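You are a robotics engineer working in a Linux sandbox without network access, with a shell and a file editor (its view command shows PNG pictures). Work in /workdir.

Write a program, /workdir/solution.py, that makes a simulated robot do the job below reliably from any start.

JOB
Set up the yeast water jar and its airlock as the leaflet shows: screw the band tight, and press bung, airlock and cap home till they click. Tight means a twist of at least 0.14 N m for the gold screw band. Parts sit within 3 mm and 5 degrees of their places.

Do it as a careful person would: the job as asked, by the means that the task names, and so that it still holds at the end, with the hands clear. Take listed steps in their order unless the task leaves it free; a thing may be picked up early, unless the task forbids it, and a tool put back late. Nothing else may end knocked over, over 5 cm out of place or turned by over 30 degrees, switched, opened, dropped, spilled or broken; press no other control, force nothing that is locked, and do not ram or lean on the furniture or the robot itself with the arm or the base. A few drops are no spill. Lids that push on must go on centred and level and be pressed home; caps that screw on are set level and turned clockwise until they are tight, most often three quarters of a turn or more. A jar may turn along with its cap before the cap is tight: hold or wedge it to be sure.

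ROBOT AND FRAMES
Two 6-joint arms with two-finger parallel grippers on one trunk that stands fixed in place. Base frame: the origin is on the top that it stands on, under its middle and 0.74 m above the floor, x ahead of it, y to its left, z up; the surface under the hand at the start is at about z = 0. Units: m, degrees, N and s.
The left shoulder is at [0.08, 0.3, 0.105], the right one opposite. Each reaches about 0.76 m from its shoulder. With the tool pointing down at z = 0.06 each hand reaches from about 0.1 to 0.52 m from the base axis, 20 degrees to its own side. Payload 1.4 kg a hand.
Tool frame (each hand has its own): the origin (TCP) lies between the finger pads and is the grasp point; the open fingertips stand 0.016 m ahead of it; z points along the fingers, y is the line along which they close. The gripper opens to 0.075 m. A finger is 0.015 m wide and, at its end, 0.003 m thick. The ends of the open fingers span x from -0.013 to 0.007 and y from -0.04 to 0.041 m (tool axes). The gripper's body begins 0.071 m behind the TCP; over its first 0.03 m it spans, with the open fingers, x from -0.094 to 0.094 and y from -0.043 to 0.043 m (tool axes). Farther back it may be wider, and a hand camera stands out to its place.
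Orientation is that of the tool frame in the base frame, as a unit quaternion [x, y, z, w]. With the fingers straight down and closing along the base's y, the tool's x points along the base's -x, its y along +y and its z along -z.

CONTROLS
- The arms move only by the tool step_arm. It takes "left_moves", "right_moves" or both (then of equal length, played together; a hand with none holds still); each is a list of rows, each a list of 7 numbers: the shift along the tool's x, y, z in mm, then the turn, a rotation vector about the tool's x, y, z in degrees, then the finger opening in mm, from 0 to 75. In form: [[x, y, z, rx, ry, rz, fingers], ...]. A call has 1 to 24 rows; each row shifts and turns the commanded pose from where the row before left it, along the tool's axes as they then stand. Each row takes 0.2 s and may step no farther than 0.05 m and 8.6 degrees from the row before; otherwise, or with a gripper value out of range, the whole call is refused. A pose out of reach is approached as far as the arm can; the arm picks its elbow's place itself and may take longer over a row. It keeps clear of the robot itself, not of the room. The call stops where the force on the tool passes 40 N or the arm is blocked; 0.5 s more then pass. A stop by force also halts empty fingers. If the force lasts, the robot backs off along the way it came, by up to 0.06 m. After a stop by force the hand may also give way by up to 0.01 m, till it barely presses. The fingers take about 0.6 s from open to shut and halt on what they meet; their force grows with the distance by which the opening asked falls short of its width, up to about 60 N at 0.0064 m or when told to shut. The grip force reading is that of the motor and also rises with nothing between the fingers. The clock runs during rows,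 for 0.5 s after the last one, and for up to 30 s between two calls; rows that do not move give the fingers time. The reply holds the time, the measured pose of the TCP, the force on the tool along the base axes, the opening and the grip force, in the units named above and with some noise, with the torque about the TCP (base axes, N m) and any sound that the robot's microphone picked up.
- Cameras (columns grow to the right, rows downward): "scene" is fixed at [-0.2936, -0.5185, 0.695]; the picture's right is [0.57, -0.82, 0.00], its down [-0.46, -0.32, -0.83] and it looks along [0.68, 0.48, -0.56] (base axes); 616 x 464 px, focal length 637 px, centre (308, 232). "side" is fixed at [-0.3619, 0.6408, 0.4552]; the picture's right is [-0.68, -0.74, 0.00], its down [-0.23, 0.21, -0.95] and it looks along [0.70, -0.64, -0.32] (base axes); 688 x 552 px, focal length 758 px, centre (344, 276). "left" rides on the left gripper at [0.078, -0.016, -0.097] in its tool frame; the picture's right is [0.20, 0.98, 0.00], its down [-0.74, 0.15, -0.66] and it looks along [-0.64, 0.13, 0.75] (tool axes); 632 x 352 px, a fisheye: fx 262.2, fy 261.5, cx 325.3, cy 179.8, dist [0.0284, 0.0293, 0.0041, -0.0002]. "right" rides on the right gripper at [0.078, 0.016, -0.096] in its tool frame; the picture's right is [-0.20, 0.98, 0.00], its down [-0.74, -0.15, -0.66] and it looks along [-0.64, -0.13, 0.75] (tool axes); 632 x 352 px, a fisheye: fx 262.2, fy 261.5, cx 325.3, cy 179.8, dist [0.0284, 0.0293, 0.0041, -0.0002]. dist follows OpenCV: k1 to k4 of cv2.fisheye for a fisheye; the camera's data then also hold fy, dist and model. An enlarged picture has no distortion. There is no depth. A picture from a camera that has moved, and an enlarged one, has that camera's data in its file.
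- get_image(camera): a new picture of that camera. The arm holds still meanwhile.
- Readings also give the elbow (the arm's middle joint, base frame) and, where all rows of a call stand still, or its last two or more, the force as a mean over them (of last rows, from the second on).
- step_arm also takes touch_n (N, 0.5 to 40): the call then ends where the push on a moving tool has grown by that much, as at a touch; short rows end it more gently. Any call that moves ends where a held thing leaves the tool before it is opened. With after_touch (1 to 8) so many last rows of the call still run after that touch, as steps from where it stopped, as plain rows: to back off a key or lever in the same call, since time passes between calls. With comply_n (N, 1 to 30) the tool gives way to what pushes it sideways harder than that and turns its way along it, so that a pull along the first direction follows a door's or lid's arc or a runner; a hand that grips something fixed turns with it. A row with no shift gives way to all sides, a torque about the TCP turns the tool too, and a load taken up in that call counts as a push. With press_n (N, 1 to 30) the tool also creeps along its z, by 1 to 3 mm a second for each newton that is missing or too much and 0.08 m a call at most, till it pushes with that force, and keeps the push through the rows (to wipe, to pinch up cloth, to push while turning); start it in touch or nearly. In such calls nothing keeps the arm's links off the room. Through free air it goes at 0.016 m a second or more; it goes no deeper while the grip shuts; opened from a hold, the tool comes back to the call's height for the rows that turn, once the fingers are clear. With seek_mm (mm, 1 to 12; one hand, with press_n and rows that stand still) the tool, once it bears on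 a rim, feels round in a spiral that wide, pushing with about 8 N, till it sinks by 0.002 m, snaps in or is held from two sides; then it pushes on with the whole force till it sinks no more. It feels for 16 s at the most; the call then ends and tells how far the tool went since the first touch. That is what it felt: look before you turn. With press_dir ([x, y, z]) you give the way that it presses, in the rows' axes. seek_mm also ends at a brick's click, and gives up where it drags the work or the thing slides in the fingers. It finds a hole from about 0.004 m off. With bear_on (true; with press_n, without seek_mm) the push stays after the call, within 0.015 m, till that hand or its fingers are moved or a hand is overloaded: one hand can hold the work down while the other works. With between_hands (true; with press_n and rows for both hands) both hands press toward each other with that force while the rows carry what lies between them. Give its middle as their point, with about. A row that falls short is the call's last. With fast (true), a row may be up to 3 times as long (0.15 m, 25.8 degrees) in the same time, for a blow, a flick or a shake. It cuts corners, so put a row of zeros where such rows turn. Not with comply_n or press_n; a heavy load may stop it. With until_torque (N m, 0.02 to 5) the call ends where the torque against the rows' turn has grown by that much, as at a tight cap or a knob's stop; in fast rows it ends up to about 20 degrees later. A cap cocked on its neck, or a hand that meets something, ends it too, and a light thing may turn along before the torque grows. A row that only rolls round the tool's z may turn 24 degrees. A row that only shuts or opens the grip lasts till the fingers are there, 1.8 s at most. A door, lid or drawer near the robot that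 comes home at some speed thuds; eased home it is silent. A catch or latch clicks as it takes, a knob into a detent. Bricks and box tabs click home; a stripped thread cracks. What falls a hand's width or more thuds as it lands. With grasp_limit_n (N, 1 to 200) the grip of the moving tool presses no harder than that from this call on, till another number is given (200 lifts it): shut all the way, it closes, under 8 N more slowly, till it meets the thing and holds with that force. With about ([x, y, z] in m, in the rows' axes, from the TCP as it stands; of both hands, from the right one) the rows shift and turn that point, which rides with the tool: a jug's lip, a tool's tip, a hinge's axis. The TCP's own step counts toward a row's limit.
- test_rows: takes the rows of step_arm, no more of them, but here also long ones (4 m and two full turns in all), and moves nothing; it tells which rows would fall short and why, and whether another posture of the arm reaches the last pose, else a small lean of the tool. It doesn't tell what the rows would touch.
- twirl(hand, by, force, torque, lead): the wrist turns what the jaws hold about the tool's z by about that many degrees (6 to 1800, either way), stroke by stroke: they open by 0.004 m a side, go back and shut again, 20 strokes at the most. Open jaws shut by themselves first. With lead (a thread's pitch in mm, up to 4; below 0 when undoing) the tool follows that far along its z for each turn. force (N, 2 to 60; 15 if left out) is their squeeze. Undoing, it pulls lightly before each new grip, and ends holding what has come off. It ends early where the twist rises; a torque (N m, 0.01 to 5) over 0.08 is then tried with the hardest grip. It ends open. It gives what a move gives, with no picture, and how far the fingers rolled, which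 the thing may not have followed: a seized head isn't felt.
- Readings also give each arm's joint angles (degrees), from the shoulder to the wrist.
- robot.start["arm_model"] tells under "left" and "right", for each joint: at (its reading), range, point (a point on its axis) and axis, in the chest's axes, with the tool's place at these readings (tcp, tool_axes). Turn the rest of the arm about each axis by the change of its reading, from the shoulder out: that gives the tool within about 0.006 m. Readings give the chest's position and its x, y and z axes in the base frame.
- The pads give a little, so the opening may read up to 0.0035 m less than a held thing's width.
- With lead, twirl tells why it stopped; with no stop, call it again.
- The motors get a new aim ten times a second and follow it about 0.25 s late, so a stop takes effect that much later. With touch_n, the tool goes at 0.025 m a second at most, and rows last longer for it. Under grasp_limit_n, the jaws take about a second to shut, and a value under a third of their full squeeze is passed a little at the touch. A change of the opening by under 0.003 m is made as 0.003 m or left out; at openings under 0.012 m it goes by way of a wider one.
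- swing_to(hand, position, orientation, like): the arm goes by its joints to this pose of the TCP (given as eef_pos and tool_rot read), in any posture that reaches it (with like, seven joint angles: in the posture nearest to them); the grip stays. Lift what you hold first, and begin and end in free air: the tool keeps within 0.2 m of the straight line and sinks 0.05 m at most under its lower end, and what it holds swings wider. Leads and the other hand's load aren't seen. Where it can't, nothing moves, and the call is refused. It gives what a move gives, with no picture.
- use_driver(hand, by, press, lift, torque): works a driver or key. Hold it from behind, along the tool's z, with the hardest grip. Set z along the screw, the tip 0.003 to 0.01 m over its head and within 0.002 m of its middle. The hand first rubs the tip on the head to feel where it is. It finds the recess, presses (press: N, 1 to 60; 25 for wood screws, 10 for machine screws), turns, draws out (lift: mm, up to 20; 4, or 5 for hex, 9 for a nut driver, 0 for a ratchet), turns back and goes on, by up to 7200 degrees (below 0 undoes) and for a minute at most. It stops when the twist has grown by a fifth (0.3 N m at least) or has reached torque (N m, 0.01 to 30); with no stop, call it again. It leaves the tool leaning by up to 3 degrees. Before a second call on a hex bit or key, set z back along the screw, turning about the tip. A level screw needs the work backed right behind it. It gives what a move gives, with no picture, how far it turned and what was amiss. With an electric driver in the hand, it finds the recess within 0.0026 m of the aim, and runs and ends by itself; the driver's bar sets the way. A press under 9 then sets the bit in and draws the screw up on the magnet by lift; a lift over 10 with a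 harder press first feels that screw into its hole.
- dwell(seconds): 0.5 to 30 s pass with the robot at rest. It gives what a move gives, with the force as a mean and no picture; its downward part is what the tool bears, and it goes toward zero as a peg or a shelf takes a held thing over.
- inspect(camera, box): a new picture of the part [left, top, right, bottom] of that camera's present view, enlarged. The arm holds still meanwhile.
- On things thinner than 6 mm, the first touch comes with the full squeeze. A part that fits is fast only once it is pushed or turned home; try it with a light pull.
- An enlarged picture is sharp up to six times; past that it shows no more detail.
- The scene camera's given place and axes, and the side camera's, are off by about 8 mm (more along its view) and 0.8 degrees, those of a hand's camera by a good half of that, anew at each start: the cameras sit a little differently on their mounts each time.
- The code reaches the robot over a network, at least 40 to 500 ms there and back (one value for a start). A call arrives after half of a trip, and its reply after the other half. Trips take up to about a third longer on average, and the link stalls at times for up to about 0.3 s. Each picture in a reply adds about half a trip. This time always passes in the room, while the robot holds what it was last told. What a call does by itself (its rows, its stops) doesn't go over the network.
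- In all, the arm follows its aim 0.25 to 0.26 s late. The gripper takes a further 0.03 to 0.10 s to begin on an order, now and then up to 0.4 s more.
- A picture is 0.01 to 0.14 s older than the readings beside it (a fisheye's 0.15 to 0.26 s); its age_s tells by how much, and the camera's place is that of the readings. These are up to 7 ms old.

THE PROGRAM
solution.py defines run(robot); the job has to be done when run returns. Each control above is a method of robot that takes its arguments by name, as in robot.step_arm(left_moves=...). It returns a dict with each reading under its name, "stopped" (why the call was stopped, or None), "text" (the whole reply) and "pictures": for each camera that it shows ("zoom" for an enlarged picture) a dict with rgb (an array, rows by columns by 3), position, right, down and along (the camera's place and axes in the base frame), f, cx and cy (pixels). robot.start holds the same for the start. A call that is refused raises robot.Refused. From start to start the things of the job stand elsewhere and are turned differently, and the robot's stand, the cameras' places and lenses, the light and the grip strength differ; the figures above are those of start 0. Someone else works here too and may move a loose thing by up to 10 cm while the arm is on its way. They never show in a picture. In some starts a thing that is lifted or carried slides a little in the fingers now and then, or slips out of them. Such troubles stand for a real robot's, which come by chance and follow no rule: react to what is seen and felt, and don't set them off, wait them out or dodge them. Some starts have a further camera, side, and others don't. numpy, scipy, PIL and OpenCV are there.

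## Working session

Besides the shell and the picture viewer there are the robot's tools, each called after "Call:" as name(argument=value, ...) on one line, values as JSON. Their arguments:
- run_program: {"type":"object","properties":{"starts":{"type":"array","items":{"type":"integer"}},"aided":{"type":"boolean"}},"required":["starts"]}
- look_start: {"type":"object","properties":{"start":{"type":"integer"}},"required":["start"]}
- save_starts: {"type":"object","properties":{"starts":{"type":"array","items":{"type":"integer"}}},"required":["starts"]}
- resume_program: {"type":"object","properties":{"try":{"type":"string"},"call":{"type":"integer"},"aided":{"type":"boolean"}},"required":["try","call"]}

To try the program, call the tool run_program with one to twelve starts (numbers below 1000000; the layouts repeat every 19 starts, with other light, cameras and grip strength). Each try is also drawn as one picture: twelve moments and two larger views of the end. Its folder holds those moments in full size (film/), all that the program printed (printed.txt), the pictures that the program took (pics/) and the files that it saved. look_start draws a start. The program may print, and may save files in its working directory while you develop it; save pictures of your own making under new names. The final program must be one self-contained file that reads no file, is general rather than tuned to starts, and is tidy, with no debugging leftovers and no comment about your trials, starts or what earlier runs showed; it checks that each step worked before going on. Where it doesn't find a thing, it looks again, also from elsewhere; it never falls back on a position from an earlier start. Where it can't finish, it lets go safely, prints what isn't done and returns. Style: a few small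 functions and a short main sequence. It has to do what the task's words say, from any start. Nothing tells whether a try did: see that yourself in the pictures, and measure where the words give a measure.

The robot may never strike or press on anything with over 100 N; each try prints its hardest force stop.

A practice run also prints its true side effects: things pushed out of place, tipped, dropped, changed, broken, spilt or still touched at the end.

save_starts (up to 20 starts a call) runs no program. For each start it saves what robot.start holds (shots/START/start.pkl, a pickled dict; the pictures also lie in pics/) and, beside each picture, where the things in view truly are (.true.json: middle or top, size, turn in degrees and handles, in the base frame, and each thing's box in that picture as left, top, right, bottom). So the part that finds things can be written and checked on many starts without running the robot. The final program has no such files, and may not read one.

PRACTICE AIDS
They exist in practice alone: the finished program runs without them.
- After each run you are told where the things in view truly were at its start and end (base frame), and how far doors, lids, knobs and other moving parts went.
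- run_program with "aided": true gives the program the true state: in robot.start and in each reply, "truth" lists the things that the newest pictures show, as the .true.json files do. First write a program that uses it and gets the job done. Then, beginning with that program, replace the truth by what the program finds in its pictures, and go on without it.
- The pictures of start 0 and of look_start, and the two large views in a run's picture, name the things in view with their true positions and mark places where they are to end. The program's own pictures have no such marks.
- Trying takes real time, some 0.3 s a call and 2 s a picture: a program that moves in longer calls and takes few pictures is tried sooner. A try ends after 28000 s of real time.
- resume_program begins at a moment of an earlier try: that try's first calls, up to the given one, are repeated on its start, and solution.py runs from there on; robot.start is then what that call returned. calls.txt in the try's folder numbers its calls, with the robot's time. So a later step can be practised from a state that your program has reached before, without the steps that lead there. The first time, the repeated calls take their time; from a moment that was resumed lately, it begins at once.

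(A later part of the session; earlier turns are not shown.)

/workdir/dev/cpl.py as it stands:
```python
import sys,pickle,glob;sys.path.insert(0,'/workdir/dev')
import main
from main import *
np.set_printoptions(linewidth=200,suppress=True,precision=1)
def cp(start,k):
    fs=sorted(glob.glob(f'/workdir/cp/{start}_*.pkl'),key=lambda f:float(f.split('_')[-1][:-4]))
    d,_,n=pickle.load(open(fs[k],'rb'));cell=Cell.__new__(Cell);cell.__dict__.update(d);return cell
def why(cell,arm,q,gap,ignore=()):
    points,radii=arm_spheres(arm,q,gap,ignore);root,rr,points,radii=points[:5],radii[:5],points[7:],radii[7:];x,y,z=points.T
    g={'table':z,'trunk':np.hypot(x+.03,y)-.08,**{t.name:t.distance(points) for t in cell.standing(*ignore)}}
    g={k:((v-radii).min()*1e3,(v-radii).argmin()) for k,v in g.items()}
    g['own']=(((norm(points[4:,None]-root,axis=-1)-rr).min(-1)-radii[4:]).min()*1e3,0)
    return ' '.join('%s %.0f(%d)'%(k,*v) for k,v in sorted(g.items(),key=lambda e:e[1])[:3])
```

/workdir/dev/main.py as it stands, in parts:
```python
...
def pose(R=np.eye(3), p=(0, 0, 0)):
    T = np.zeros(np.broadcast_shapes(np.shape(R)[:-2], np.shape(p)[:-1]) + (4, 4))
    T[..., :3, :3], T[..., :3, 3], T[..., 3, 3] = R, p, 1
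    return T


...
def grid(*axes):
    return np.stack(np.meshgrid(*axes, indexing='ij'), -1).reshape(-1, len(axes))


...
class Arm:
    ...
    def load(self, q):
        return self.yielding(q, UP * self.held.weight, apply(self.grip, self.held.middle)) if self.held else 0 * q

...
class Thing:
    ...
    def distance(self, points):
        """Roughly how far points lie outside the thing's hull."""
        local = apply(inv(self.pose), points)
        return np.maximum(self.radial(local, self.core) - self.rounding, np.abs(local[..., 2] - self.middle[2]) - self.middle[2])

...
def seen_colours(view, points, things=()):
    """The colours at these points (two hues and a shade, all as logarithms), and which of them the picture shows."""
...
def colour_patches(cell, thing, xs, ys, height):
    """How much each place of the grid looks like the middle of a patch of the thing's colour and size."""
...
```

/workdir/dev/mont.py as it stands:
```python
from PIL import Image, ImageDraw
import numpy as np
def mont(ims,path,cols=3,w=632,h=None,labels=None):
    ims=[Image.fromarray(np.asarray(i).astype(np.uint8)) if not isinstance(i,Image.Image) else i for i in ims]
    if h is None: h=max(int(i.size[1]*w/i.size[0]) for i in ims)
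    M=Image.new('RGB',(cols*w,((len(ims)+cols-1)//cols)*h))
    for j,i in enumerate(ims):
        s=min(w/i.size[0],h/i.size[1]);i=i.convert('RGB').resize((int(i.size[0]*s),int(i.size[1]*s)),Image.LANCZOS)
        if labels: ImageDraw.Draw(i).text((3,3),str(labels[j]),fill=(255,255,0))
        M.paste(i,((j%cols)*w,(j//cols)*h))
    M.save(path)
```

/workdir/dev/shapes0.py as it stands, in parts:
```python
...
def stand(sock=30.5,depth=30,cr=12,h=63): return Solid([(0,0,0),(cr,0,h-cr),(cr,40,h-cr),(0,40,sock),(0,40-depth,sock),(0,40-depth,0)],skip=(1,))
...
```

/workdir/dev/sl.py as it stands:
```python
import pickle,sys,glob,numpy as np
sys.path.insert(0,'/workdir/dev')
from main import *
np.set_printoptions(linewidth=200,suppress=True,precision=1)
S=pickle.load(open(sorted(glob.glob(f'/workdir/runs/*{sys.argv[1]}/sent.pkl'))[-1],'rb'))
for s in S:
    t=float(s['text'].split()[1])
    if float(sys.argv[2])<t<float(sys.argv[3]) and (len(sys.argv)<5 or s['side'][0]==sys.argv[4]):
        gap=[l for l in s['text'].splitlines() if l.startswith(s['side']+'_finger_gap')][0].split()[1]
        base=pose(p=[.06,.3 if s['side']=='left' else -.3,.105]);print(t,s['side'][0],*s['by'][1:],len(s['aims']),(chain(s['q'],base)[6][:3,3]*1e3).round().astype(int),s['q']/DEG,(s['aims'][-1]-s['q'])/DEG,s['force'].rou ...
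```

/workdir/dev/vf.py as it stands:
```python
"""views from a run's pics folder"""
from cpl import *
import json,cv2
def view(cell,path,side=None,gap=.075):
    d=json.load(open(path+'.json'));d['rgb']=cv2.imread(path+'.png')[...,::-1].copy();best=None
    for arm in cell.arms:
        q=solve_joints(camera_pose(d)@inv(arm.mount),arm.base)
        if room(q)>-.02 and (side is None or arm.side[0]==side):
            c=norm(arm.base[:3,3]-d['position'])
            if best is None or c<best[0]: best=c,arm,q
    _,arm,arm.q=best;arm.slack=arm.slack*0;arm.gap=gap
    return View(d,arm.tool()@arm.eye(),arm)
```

View /workdir/runs/034_start178/film.png

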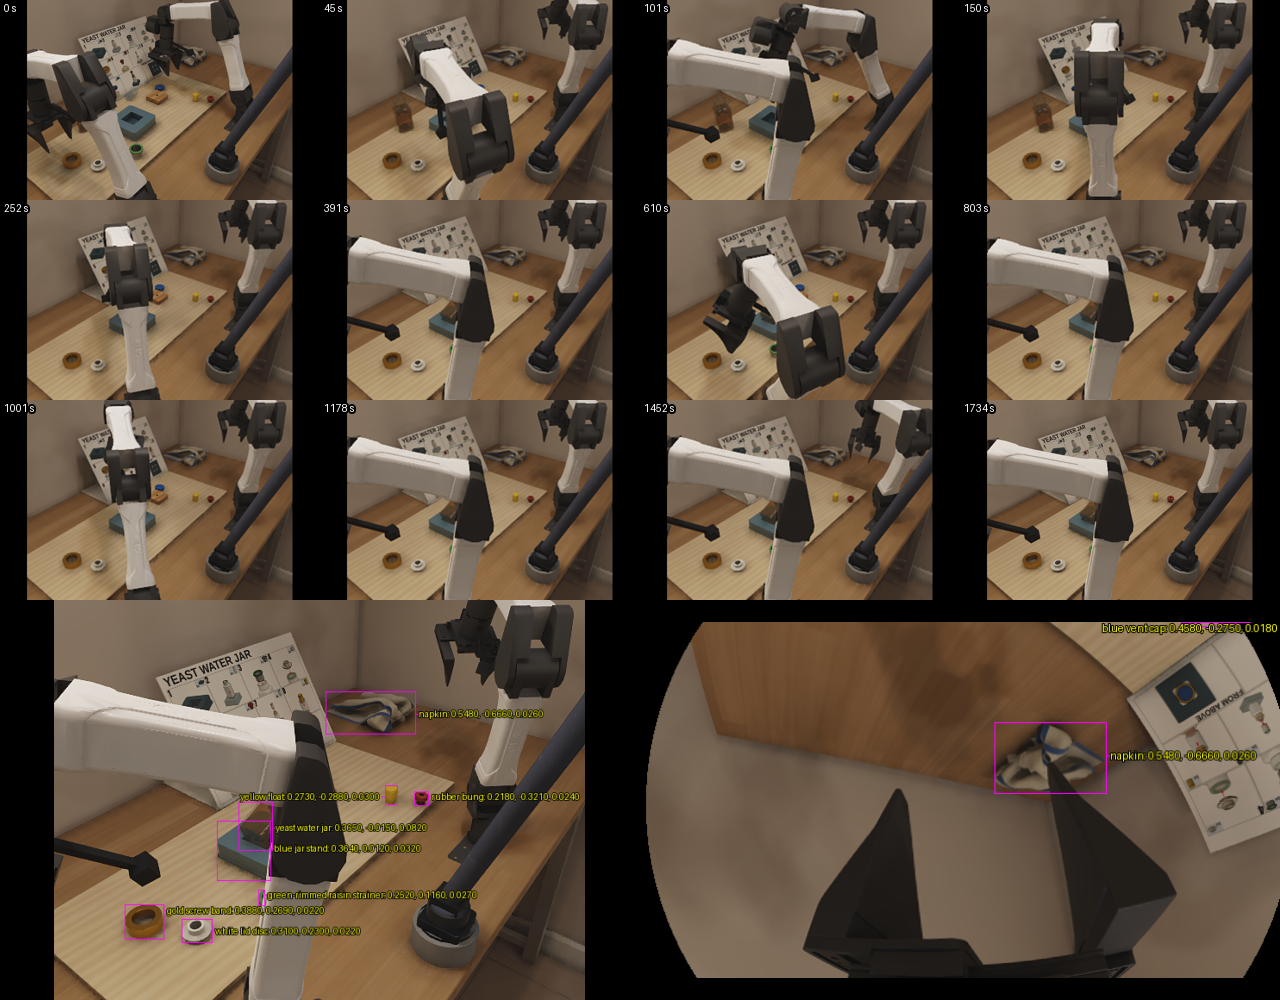

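View /workdir/runs/034_start189/film.png

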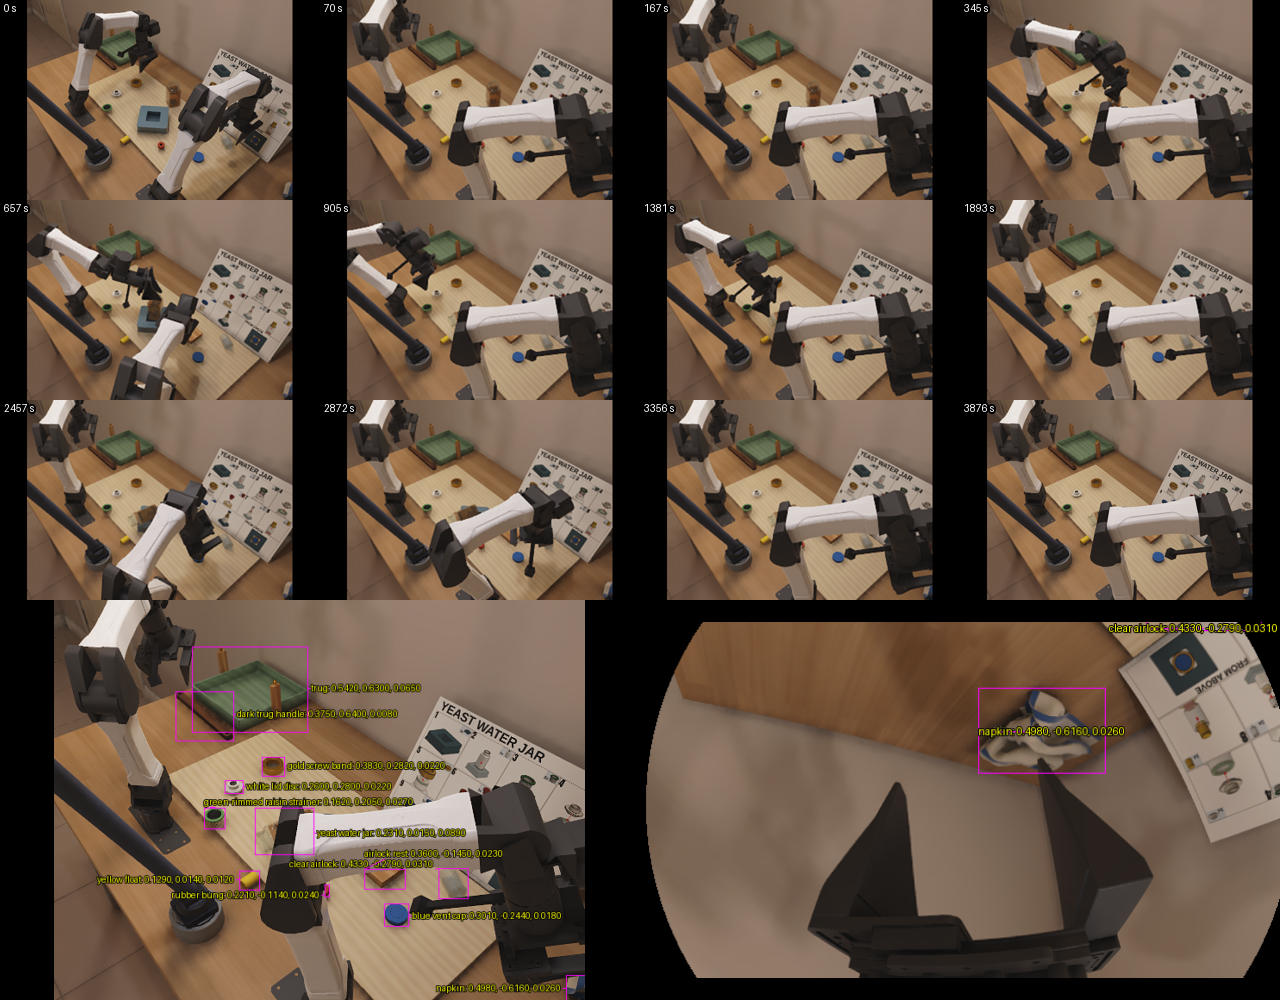

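```bash
cd /workdir/dev; python3 sl.py 178 238 262 l; echo; python3 sl.py 189 328 365 l; for r in 027_start142 027_start150; do echo $r; grep -A12 "TROUBLE jar" ../runs/$r/log.txt | grep -E "TROUBLE|truth|spot" | cut -c1-140; done; python3 - <<'EOF'
import pickle
for r in ['034_start178','034_start176','033_start176','033_start189','027_start142','027_start150','027_start151','027_start137','027_start138']:
  try: S=pickle.load(open(f'/workdir/runs/{r}/sent.pkl','rb'))
  except Exception as e: print(r,e);continue
  for i,s in enumerate(S):
    if s['stop'] and 'left the tool' in s['stop']:
        j=i
        while S[j]['held']: j-=1
        t=lambda s:float(s['text'].split()[1]);g=lambda s:[l.split()[1] for l in s['text'].splitlines() if l.startswith(s['side']+'_finger_gap') or l.startswith(s['side']+'_grip_force')]
        print(r,s['held'],[(round(t(x)-t(S[j]),1),*g(x)) for x in S[j:i+2] if x['side']==s['side']],[l for l in s['text'].splitlines() if l.startswith('heard')])
EOF
```

```text
238.4 l sink take 1 [500 124 108] [-21.6  24.2  82.3  40.6   0.1  -1.3] [-0.   0.8 -0.   0.1  0.  -0. ] [-1  0  0] 0.0749 
239.2 l sink take 1 [500 124 108] [-21.6  24.2  82.3  40.6   0.1  -1.3] [-0.   1.2 -0.   0.1  0.  -0. ] [-1  1 -1] 0.0749 
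239.9 l sink take 1 [500 125 105] [-21.6  24.6  82.3  40.6   0.1  -1.3] [-0.1  1.2 -0.1  0.1  0.  -0. ] [-2  1  0] 0.0749 
240.7 l sink take 1 [500 124 104] [-21.6  24.7  82.3  40.6   0.1  -1.3] [-0.   1.3 -0.   0.1  0.  -0. ] [-1  0  0] 0.0749 
241.5 l sink take 1 [500 125 104] [-21.6  24.7  82.4  40.6   0.1  -1.3] [-0.1  1.5 -0.1  0.1  0.  -0. ] [-1  0  1] 0.0749 
242.5 l sink take 1 [500 125 101] [-21.6  25.   82.4  40.6   0.1  -1.3] [-0.1  1.4 -0.1  0.1  0.  -0. ] [-2  1  0] 0.0749 
243.9 l take pick 1 [500 124  99] [-21.6  25.3  82.4  40.6   0.1  -1.3] [-0.   1.1 -0.1  0.1  0.  -0. ] [-3  1  1] 0.0578 
246.5 l go withdraw 5 [499 125 139] [-21.5  25.2  73.5  49.6   0.1  -1.2] [ 0.  -0.6 -2.5 -0.5  0.   0.1] [-3  1 -7] 0.0578 
248.5 l go travel 6 [463 106 165] [-24.6  21.   73.1  55.5   5.    7.4] [-0.4 -3.3  0.1 -1.   1.   1.2] [ 4 -1 -3] 0.0578 
252.3 l go travel 16 [361   8 164] [-39.3  19.   75.1  63.1  22.4  43.1] [-0.3 -1.9 -0.2  0.2  0.9  1.3] [ 2 -2  1] 0.0593 
252.8 l go carry 2 [360   8 170] [-39.3  18.2  75.1  63.   22.5  43.4] [-0.3 -0.9  2.5 -4.1 -1.2  0.3] [1 0 0] 0.0376 stopped in row 1 (left hand): the held thing left the tool; the commanded pose is now the measured one
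254.4 l free_hands recover 1 [363   6 171] [-39.2  18.2  75.1  62.2  22.5  43.4] [-0.1 -0.9 -0.8 -0.4  0.7  0. ] [ 1 -1  0] 0.0 
255.2 l let_go free_hands 1 [364   7 170] [-39.1  18.2  75.2  62.2  22.5  43.4] [-0.1 -0.  -0.1  0.   0.  -0. ] [0 0 0] 0.0 
256.4 l let_go free_hands 1 [364   7 170] [-39.1  18.2  75.2  62.2  22.5  43.4] [-0.1 -0.  -0.1  0.   0.  -0. ] [0 0 0] 0.0733 
258.8 l go withdraw 9 [363  55 249] [-33.4  18.6  55.2  83.7  24.4  49.7] [ 0.5  1.2 -1.2  1.2  0.8  0.7] [-3  2 -3] 0.0733 

328.2 l nudge settle 3 [433  49 103] [-35.5  20.7  87.7  41.4  -8.8 -18.2] [-0.1  0.  -0.   0.2 -0.2 -0. ] [1 0 0] 0.0749 
329.6 l nudge settle 3 [432  49 102] [-35.6  20.7  87.7  41.7  -8.8 -18.2] [ 0.1 -0.   0.  -0.1 -0.  -0. ] [-1  0  0] 0.0749 
330.6 l sink take 1 [431  49 102] [-35.6  20.7  87.7  41.7  -8.8 -18.2] [ 0.1  0.7 -0.   0.  -0.   0. ] [-2  1  0] 0.0749 
331.6 l sink take 1 [431  49 102] [-35.6  20.7  87.7  41.7  -8.8 -18.2] [ 0.1  1.1 -0.   0.   0.  -0. ] [ 0 -1  0] 0.0749 
332.7 l sink take 1 [431  48 101] [-35.7  20.9  87.7  41.7  -8.8 -18.2] [ 0.1  1.3  0.  -0.   0.  -0. ] [-1  0  0] 0.0749 
333.8 l sink take 1 [431  48 101] [-35.7  20.9  87.8  41.6  -8.8 -18.2] [ 0.1  1.6 -0.1  0.1 -0.   0. ] [0 1 1] 0.0749 
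334.7 l sink take 1 [431  48  98] [-35.6  21.2  87.8  41.6  -8.8 -18.2] [ 0.1  1.5 -0.1  0.1 -0.   0. ] [0 0 2] 0.0749 
335.7 l sink take 1 [431  49  95] [-35.6  21.6  87.8  41.6  -8.8 -18.2] [ 0.   1.3 -0.1  0.1 -0.   0. ] [-1  0  0] 0.0749 
337.3 l take pick 1 [431  49  94] [-35.6  21.8  87.8  41.7  -8.9 -18.2] [ 0.   1.1 -0.1  0.1  0.1  0. ] [-1  1  2] 0.0578 
340.1 l go withdraw 5 [431  50 130] [-35.5  21.7  79.5  50.2  -8.9 -18.1] [-0.  -1.7 -2.6 -0.1 -0.2  0.1] [-1  0 -6] 0.0578 
342.3 l go travel 5 [401  71 161] [-35.6  14.4  82.   55.9  -8.9 -18.1] [-0.1 -2.5  0.1 -0.3 -0.4 -0.3] [ 3 -3 -2] 0.0578 
345.5 l go travel 9 [294   8 175] [-52.5   1.8  95.   50.   -5.4  -9.4] [-0.7 -1.1  1.2 -0.6  1.5 -0.4] [ 2 -2  3] 0.0475 
347.3 l go carry 5 [294   7 175] [-52.8   0.8  96.6  48.   -5.8 -10. ] [-0.8  1.5  2.3 -0.2  2.2 -2. ] [ 1  2 10] 0.0449 
359.7 l go settle 6 [301   3 178] [-53.5  -8.7 111.5  29.   -8.5 -10.6] [-0.6  1.   2.3 -0.3  0.8 -0.1] [1 2 7] 0.0446 
361.9 l go settle 7 [301   2 178] [-53.5  -8.6 111.6  28.6  -8.4 -10.4] [-0.7  2.3  2.5  1.5  2.7  0.2] [0 4 8] 0.0446 
364.7 l go settle 8 [305  -3 178] [-53.3  -7.2 110.2  28.7  -8.1 -10. ] [-0.2  2.5  0.5  3.7  3.3 -0.2] [-1  3  6] 0.0446 
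027_start142
TROUBLE jar the right arm stopped: stopped in row 5 (right hand): the held thing left the tool; the commanded pose is now the measured one
027_start150
TROUBLE jar the left arm stopped: stopped in row 5 (left hand): the held thing left the tool; the commanded pose is now the measured one
034_start178 jar [(0.0, '0.0578', '36.5'), (2.6, '0.0578', '37.3'), (4.6, '0.0578', '36.9'), (8.4, '0.0593', '0.0'), (8.9, '0.0376', '0.1'), (10.5, '0.0', '40.0')] []
034_start176 disc [(0.0, '0.0258', '21.9'), (2.7, '0.0099', '0.1'), (4.2, '0.0', '34.8')] []
033_start176 airlock [(0.0, '0.0368', '14.7'), (2.6, '0.0368', '15.8'), (5.7, '0.0253', '0.0'), (7.2, '0.0', '26.2')] []
033_start189 airlock [(0.0, '0.0374', '14.8'), (2.9, '0.0374', '0.0'), (4.1, '0.0168', '0.0'), (6.1, '0.0', '16.0')] []
027_start142 jar [(0.0, '0.0578', '36.1'), (2.0, '0.0352', '0.0'), (3.3, '0.0', '28.8')] []
027_start150 jar [(0.0, '0.0582', '35.2'), (1.8, '0.0534', '0.2'), (2.6, '0.0468', '35.8')] []
027_start151 band [(0.0, '0.0562', '21.1'), (2.0, '0.0562', '21.4'), (4.9, '0.0402', '0.1'), (5.9, '0.0184', '0.1')] []
027_start137 strainer [(0.0, '0.0448', '14.8'), (1.5, '0.0448', '14.5'), (4.8, '0.0141', '0.0'), (5.6, '0.0', '26.7')] []
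027_start138 airlock [(0.0, '0.0374', '11.1'), (2.2, '0.0204', '0.0'), (3.0, '0.0068', '0.2')] []
```

View /workdir/runs/034_start189/show01.jpg

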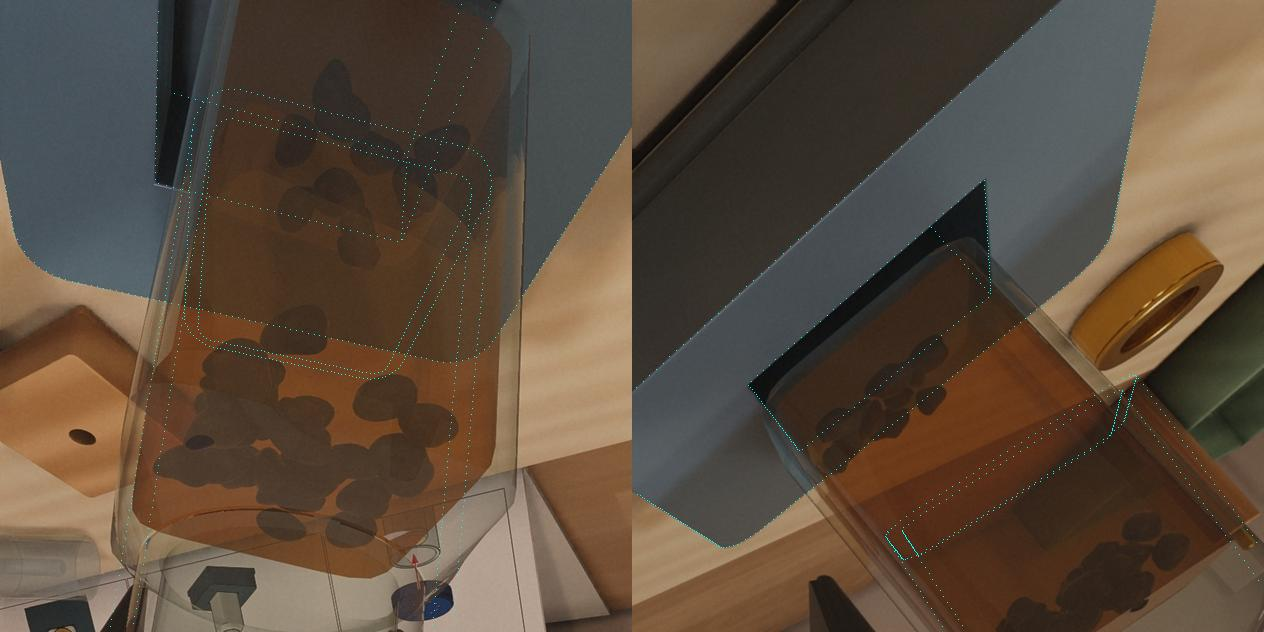

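```bash
cd /workdir/dev; for f in ../runs/03[2-4]_*/log.txt; do awk '/CHECKPOINT jar/{p=1} /CHECKPOINT strainer|TROUBLE/{p=0} p&&/^ refine/{sub(/ refine \[/,"");printf "%s ",$1}' $f; done | tr ' ' '\n' | sort -n | tr '\n' ' '; echo; grep -h -m1 "^spot jar" ../runs/03[2-4]_*/log.txt | sed 's/.*\[//; s/\]//' | sort -n | tr '\n' ' '; echo; grep -h "^ measure" ../runs/03[2-4]_*/log.txt | tr -d '[]' | awk '{d=sqrt($2^2+$3^2+$4^2); if(d>4.5) print $0}' | head -30; grep -E "^spot (jar|stand)|truth jar" ../runs/034_start189/log.txt | cut -c1-110| head -24; for s in 178 189; do grep -n -E "inspect|get_image" ../runs/034_start$s/calls.txt | awk -F'[: ]+' '{printf "%s%s ", $2, substr($0,index($0,"inspect")>0?index($0,"inspect"):index($0,"get_"),1)}' | cut -c1-600; echo; done; ls ../runs/034_start178/pics/*.png | xargs -n1 basename | sed -n 30,70p | tr '\n' ' '
```

```text
0.28 0.29 0.29 0.29 0.29 0.3 0.31 0.31 0.31 0.31 0.31 0.32 0.33 0.34 0.35 0.37 0.38 0.38 0.38 0.39 0.39 0.39 0.4 0.4 0.41 0.41 0.41 0.41 0.41 0.41 0.41 0.41 0.41 0.41 0.41 0.42 0.42 0.42 0.42 0.43 0.43 0.43 0.43 0.43 0.43 0.43 0.43 0.43 0.44 0.44 0.44 0.44 0.44 0.44 0.44 0.44 0.44 0.44 0.44 0.45 0.45 0.45 0.45 0.45 0.45 0.45 0.46 0.46 0.46 0.46 0.46 0.46 0.46 0.46 0.47 0.47 0.47 0.47 0.47 0.47 0.47 0.47 0.47 0.47 0.47 0.47 0.47 0.47 0.47 0.47 0.48 0.48 0.48 0.48 0.48 0.48 0.48 0.48 0.49 0.49 0.49 0.49 0.49 0.49 0.49 0.49 0.49 0.49 0.49 0.49 0.5 0.5 0.5 0.5 0.5 0.5 0.5 0.5 0.5 0.5 0.5 0.5 0.5 0.51 0.51 0.51 0.51 0.51 0.51 0.51 0.52 0.52 0.52 0.52 0.52 0.53 0.53 0.53 0.53 0.53 0.53 0.53 0.54 0.54 0.54 0.54 0.54 0.54 0.55 0.55 0.55 0.55 0.56 0.56 0.56 0.56 0.56 0.56 0.56 0.56 0.56 0.57 0.57 0.58 0.58 0.58 0.58 0.59 0.59 0.6 0.66 
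0.46 0.46 0.47 0.47 0.49 0.5 0.51 0.51 0.51 0.52 0.52 0.52 0.53 0.53 0.53 0.53 0.53 0.54 0.54 0.54 0.54 0.55 0.55 0.56 0.56 0.56 0.56 0.57 0.57 0.57 0.58 0.59 0.6 0.6 0.6 0.62 
 measure -4.83 -0.28 -0.24 -0.88  0.95  0.44 37.2
 measure -3.25  0.33  3.52 -1.81  0.03  3.14 26.9
 measure -3.98 -0.25  4.41  0.08  3.28 -4.76 37.2
 measure -5.26  1.44  2.48  0.06  1.11 -0.08 37.1
 measure -0.7  -0.65 -5.36 -0.26 -1.93  0.12 36.5
 measure -4.1   2.33  1.68  0.45 -0.13 -0.   36.6
 measure -5.1  -0.05  2.59 -0.37  0.19  0.   36.9
 measure -4.72  0.6  -0.85 -0.46  1.81 -0.4  57.7
 measure -5.13  1.1   1.95  0.14  0.59  0.   37.0
 measure  5.02 -2.59 -3.69  0.68 -3.67  0.07 36.5
 measure  0.28 -0.56  5.19  1.12  0.76  1.41 37.2
 measure -24.97  -0.27   5.5   -0.31  10.91   0.31 44.9
 measure -2.45 -0.96 -4.45 -0.34  0.48  0.1  44.6
 measure -7.76  1.22 -8.54  0.44  1.35 -1.97 44.4
 measure -21.93   0.03  -3.91   0.38  12.29   0.17 44.4
 measure -5.18 -1.2  -2.66 -0.36  1.43 -0.86 44.2
 measure -24.68   0.99  -2.34   0.69  13.45  -1.7  44.2
 measure -18.88   0.53  -7.03  -0.22   9.3   -1.02 44.2
 measure -3.65  0.45  2.93 -0.55  0.47 -2.97 36.5
 measure  0.15  2.17 -4.23 -1.59 -1.51  0.11 43.4
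spot jar [446.  50.] [0.54]
   truth jar [433.  50.  75.] 0 believed [433.75  52.82  77.11] 0.98
spot stand [285.02  15.52] [0.67]
spot stand [326.  14.] [0.76]
   truth jar [231.  15.  89.] 90 believed [284.64  14.38  87.84] 0.81
spot jar [292.5    8.83] [0.24]
spot jar [ 118. -258.] [0.17]
spot jar [ 322. -438.] [0.2]
spot jar [ 146. -378.] [0.23]
spot jar [318. 450.] [0.2]
spot jar [ 114. -258.] [0.16]
spot jar [ 150. -398.] [0.2]
spot jar [ 334. -438.] [0.24]
spot jar [322. 446.] [0.32]
spot jar [ 118. -274.] [0.19]
spot jar [ 354. -430.] [0.23]
spot jar [322. 446.] [0.29]
spot jar [ 150. -386.] [0.16]
   truth jar [231.  15.  89.] 90 believed [346.01 474.    63.27] 0.91
spot stand [285.02  15.52] [0.66]
spot stand [306.  42.] [0.59]
spot stand [314.  34.] [0.64]
spot stand [326.  22.] [0.61]
spot jar [346.01 474.  ] [0.29]
7g 10g 13g 16g 20i 24i 27i 30i 33i 36i 39i 43g 46g 49g 52g 55i 58i 61i 64i 67i 70i 73i 76i 80i 83i 86i 90i 93i 98i 101i 105i 111i 136i 139g 142g 145g 148g 152g 155g 158g 161g 166i 171i 175i 179i 183i 186i 190i 193i 198i 201i 205i 208i 212i 215g 218g 221g 224g 228g 231g 234g 237g 241i 245i 249i 252i 256i 259i 262i 266i 270i 273i 277i 280g 283g 286g 289g 293g 296g 299g 302g 306i 309g 313g 316g 319g 323g 326g 329g 332g 337i 342i 346i 349i 353i 356i 359i 363i 367i 370i 374i 378i 382i 385i 389i 392i 395i 399i 403i 406i 410i 413g 416g 419g 422g 426g 429g 432g 435g 439i 443i 447i 450i 454i 457i 462i 

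7g 10g 13g 16g 19i 22i 25i 28i 31i 34i 38i 43g 46g 49g 52g 55i 58i 61i 64i 67i 70i 73i 76i 80i 83i 88i 91i 94i 97i 101i 105i 108i 112g 115g 118g 121g 125g 128g 131g 134g 137i 143i 165i 167i 179i 181i 193i 195i 207i 209i 233i 235i 238i 240i 252i 254i 266i 268i 280i 282i 302i 304i 307i 309i 321i 323i 335i 337i 349i 351i 370i 372i 383i 386g 389g 392g 395g 400g 403g 406g 409g 414i 419i 421i 426i 430g 433g 436g 439g 443g 446g 449g 452g 457i 462i 465i 469i 472g 475g 478g 481g 485g 488g 491g 494g 499i 504i 507i 511i 514g 517g 520g 523g 527g 530g 533g 536g 541i 546i 550i 554i 558i 561g 564g 567g 570g 

108_zoom.png 113_zoom.png 117_zoom.png 123_zoom.png 127_zoom.png 132_zoom.png 139_zoom.png 167_zoom.png 170_left.png 173_left.png 177_left.png 180_left.png 184_right.png 188_right.png 191_right.png 194_right.png 200_zoom.png 206_zoom.png 211_zoom.png 215_zoom.png 220_zoom.png 223_zoom.png 228_zoom.png 231_zoom.png 237_zoom.png 240_zoom.png 244_zoom.png 248_zoom.png 252_zoom.png 255_left.png 259_left.png 262_left.png 265_left.png 269_right.png 272_right.png 275_right.png 279_right.png 283_zoom.png 287_zoom.png 292_zoom.png 295_zoom.png 
```

```bash
cd /workdir/dev; cat > /tmp/v.py <<'EOF'
import sys,glob;sys.path.insert(0,'/workdir/dev')
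from mont import mont
from PIL import Image
def pics(s):
    d=f'/workdir/runs/034_start{s}'
    calls=[int(l.split()[0]) for l in open(d+'/calls.txt') if 'inspect' in l or 'get_image' in l]
    P=sorted([f for f in glob.glob(d+'/pics/*.png') if not f.split('/')[-1].startswith('000')],key=lambda f:int(f.split('/')[-1].split('_')[0]))
    print(len(calls),len(P));return dict(zip(calls,P))
a,b=pics(178),pics(189)
L=[a[136],a[175],a[145],b[383],b[414],b[419]];print(L)
mont([Image.open(f) for f in L],'/tmp/m.png',3,420,420)
EOF
python3 /tmp/v.py; sed -n '1,3p;130,137p' ../runs/034_start178/calls.txt | cut -c1-150; sed -n '380,384p' ../runs/034_start189/calls.txt | cut -c1-150
```

```text
219 219
450 450
['/workdir/runs/034_start178/pics/167_zoom.png', '/workdir/runs/034_start178/pics/211_zoom.png', '/workdir/runs/034_start178/pics/177_left.png', '/workdir/runs/034_start189/pics/432_zoom.png', '/workdir/runs/034_start189/pics/464_zoom.png', '/workdir/runs/034_start189/pics/470_zoom.png']
1 1.6 s step_arm
2 4.4 s step_arm
3 6.0 s step_arm
130 255.2 s step_arm
131 256.4 s step_arm
132 258.8 s step_arm
133 264.0 s step_arm
134 268.8 s step_arm
135 269.6 s swing_to
136 269.7 s inspect
137 274.8 s step_arm
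380 700.7 s step_arm
381 704.6 s step_arm
382 705.6 s swing_to
383 705.9 s inspect
384 710.1 s step_arm
```

View /tmp/m.png

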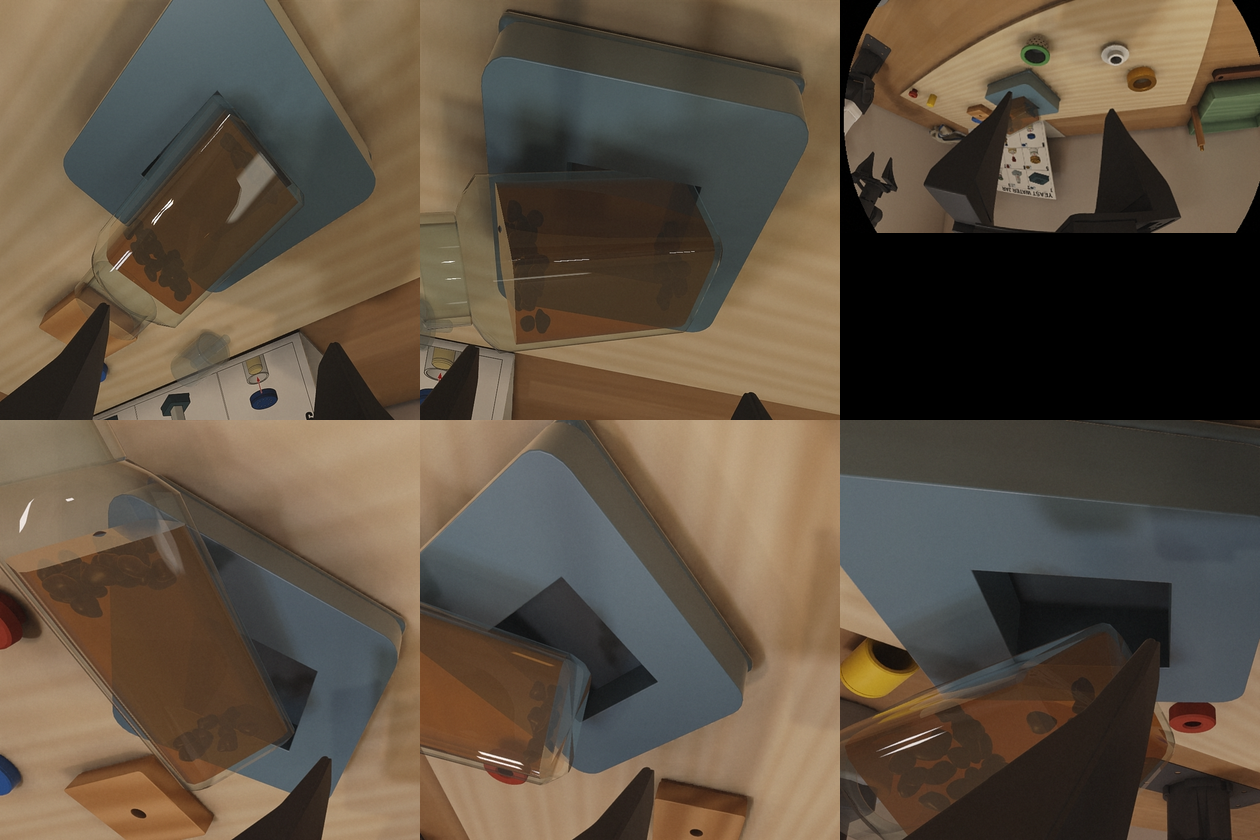

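```bash
cd /workdir/dev; cat > fj.py <<'EOF'
"""pictures of the fallen jars"""
from vf import *
import time,rec
main.SHOW=lambda *a:0
def pics(s,run='034'):
    d=f'/workdir/runs/{run}_start{s}'
    calls=[int(l.split()[0]) for l in open(d+'/calls.txt') if 'inspect' in l or 'get_image' in l]
    P=sorted([f[:-4] for f in glob.glob(d+'/pics/*.png') if not f.split('/')[-1].startswith('000')],key=lambda f:int(f.split('/')[-1].split('_')[0]))
    return dict(zip(calls,P))
def rounds(P,after):
    G=[k for k in P if k>after and 'zoom' not in P[k]];return [G[i:i+8] for i in range(0,len(G)-7,8)]
def wide(cell,P,ks): return [view(cell,P[k],P[k].split('_')[-1][0]) for k in ks]
TRUE={178:np.array([365-364,-15-12,82])*MM,189:np.array([231-284,15-14,89])*MM}
EOF
cat > /tmp/v.py <<'EOF'
import sys;sys.path.insert(0,'/workdir/dev')
from fj import *
from mont import mont
ims=[]
for s,after in ((178,135),(189,383)):
    cell=cp(s,0);P=pics(s);cell.jar.pose=None;want=cell.stand.pose[:3,3]*[1,1,0]+TRUE[s]
    for ks in rounds(P,after)[:4]:
        cell.views=wide(cell,P,ks)
        xs, ys = np.arange(0.07, 0.6, 4 * MM), np.arange(-0.55, 0.65, 4 * MM);hs=np.arange(.03,.085,.01)
        S=np.array([colour_patches(cell,cell.jar,xs,ys,h) for h in hs]);pts=np.vstack([grid(xs,ys,[h+BOARD_TOP]) for h in hs])
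        on=cell.board.distance(pts*[1,1,0]+UP*.006)<0;S=S.ravel()*on
        near=norm(pts-want,axis=1)<.05
        print(s,(pts[S.argmax()]-want)/MM,S.max().round(3),'near',(pts[(S*near).argmax()]-want)/MM,(S*near).max().round(3),end=' ')
        c=[seen_colours(v,want[None]) for v in cell.views];print([(a[0]-v.arm.wood).round(2).tolist() for (a,b),v in zip(c,cell.views) if b[0]])
EOF
python3 /tmp/v.py
```

```text
178 [ 6.86 24.74  0.  ] 0.227 near [ 6.86 24.74  0.  ] 0.227 [[0.07000000029802322, -0.029999999329447746, -0.25], [0.25999999046325684, -0.23000000417232513, -0.20000000298023224], [0.09000000357627869, -0.07000000029802322, -0.23999999463558197], [0.17000000178813934, -0.15000000596046448, -0.25], [0.30000001192092896, -0.27000001072883606, -0.20000000298023224]]
178 [14.86 20.74  0.  ] 0.242 near [14.86 20.74  0.  ] 0.242 [[0.05999999865889549, -0.009999999776482582, -0.2199999988079071], [0.1599999964237213, -0.05000000074505806, -0.2199999988079071], [0.1599999964237213, -0.1599999964237213, -0.23999999463558197], [0.3499999940395355, -0.23999999463558197, -0.23000000417232513], [0.25, -0.23999999463558197, -0.2199999988079071]]
178 [10.86 16.74  0.  ] 0.256 near [10.86 16.74  0.  ] 0.256 [[0.07000000029802322, -0.009999999776482582, -0.23999999463558197], [0.25, -0.23000000417232513, -0.23999999463558197], [0.15000000596046448, -0.18000000715255737, -0.23999999463558197]]
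178 [ 6.86 20.74  0.  ] 0.23 near [ 6.86 20.74  0.  ] 0.23 [[0.20000000298023224, -0.12999999523162842, -0.2199999988079071], [0.23999999463558197, -0.25999999046325684, -0.25], [0.23000000417232513, -0.11999999731779099, -0.23999999463558197], [0.1599999964237213, -0.20999999344348907, -0.23999999463558197]]
189 [ -78.09 -258.55   -7.  ] 0.237 near [  1.91 -38.55 -27.  ] 0.105 [[0.30000001192092896, -0.36000001430511475, -0.14000000059604645], [0.1599999964237213, -0.15000000596046448, -0.17000000178813934], [0.14000000059604645, -0.05000000074505806, -0.20000000298023224], [0.3700000047683716, -0.4699999988079071, -0.17000000178813934], [0.18000000715255737, -0.23999999463558197, -0.20999999344348907], [0.09000000357627869, -0.03999999910593033, -0.25999999046325684]]
189 [  81.91 -154.55  -47.  ] 0.233 near [ 45.91 -10.55   3.  ] 0.121 [[0.3100000023841858, -0.3499999940395355, -0.10999999940395355], [0.14000000059604645, -0.10000000149011612, -0.17000000178813934], [0.11999999731779099, -0.03999999910593033, -0.1899999976158142], [0.3700000047683716, -0.4699999988079071, -0.17000000178813934], [0.17000000178813934, -0.2199999988079071, -0.20999999344348907], [0.09000000357627869, -0.019999999552965164, -0.25]]
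189 [ 101.91 -158.55  -47.  ] 0.297 near [ 45.91 -14.55   3.  ] 0.151 [[0.019999999552965164, 0.07000000029802322, -0.009999999776482582], [0.12999999523162842, -0.07000000029802322, -0.1899999976158142], [0.10999999940395355, -0.029999999329447746, -0.2199999988079071], [0.36000001430511475, -0.4300000071525574, -0.15000000596046448], [0.17000000178813934, -0.20999999344348907, -0.17000000178813934], [0.17000000178813934, -0.1899999976158142, -0.20999999344348907]]
189 [  85.91 -158.55  -47.  ] 0.215 near [45.91 -2.55  3.  ] 0.135 [[0.27000001072883606, -0.3199999928474426, -0.11999999731779099], [0.14000000059604645, -0.09000000357627869, -0.18000000715255737], [0.10999999940395355, 0.009999999776482582, -0.2199999988079071], [0.36000001430511475, -0.44999998807907104, -0.1599999964237213], [0.1599999964237213, -0.20000000298023224, -0.1899999976158142], [0.17000000178813934, -0.18000000715255737, -0.20999999344348907]]
```

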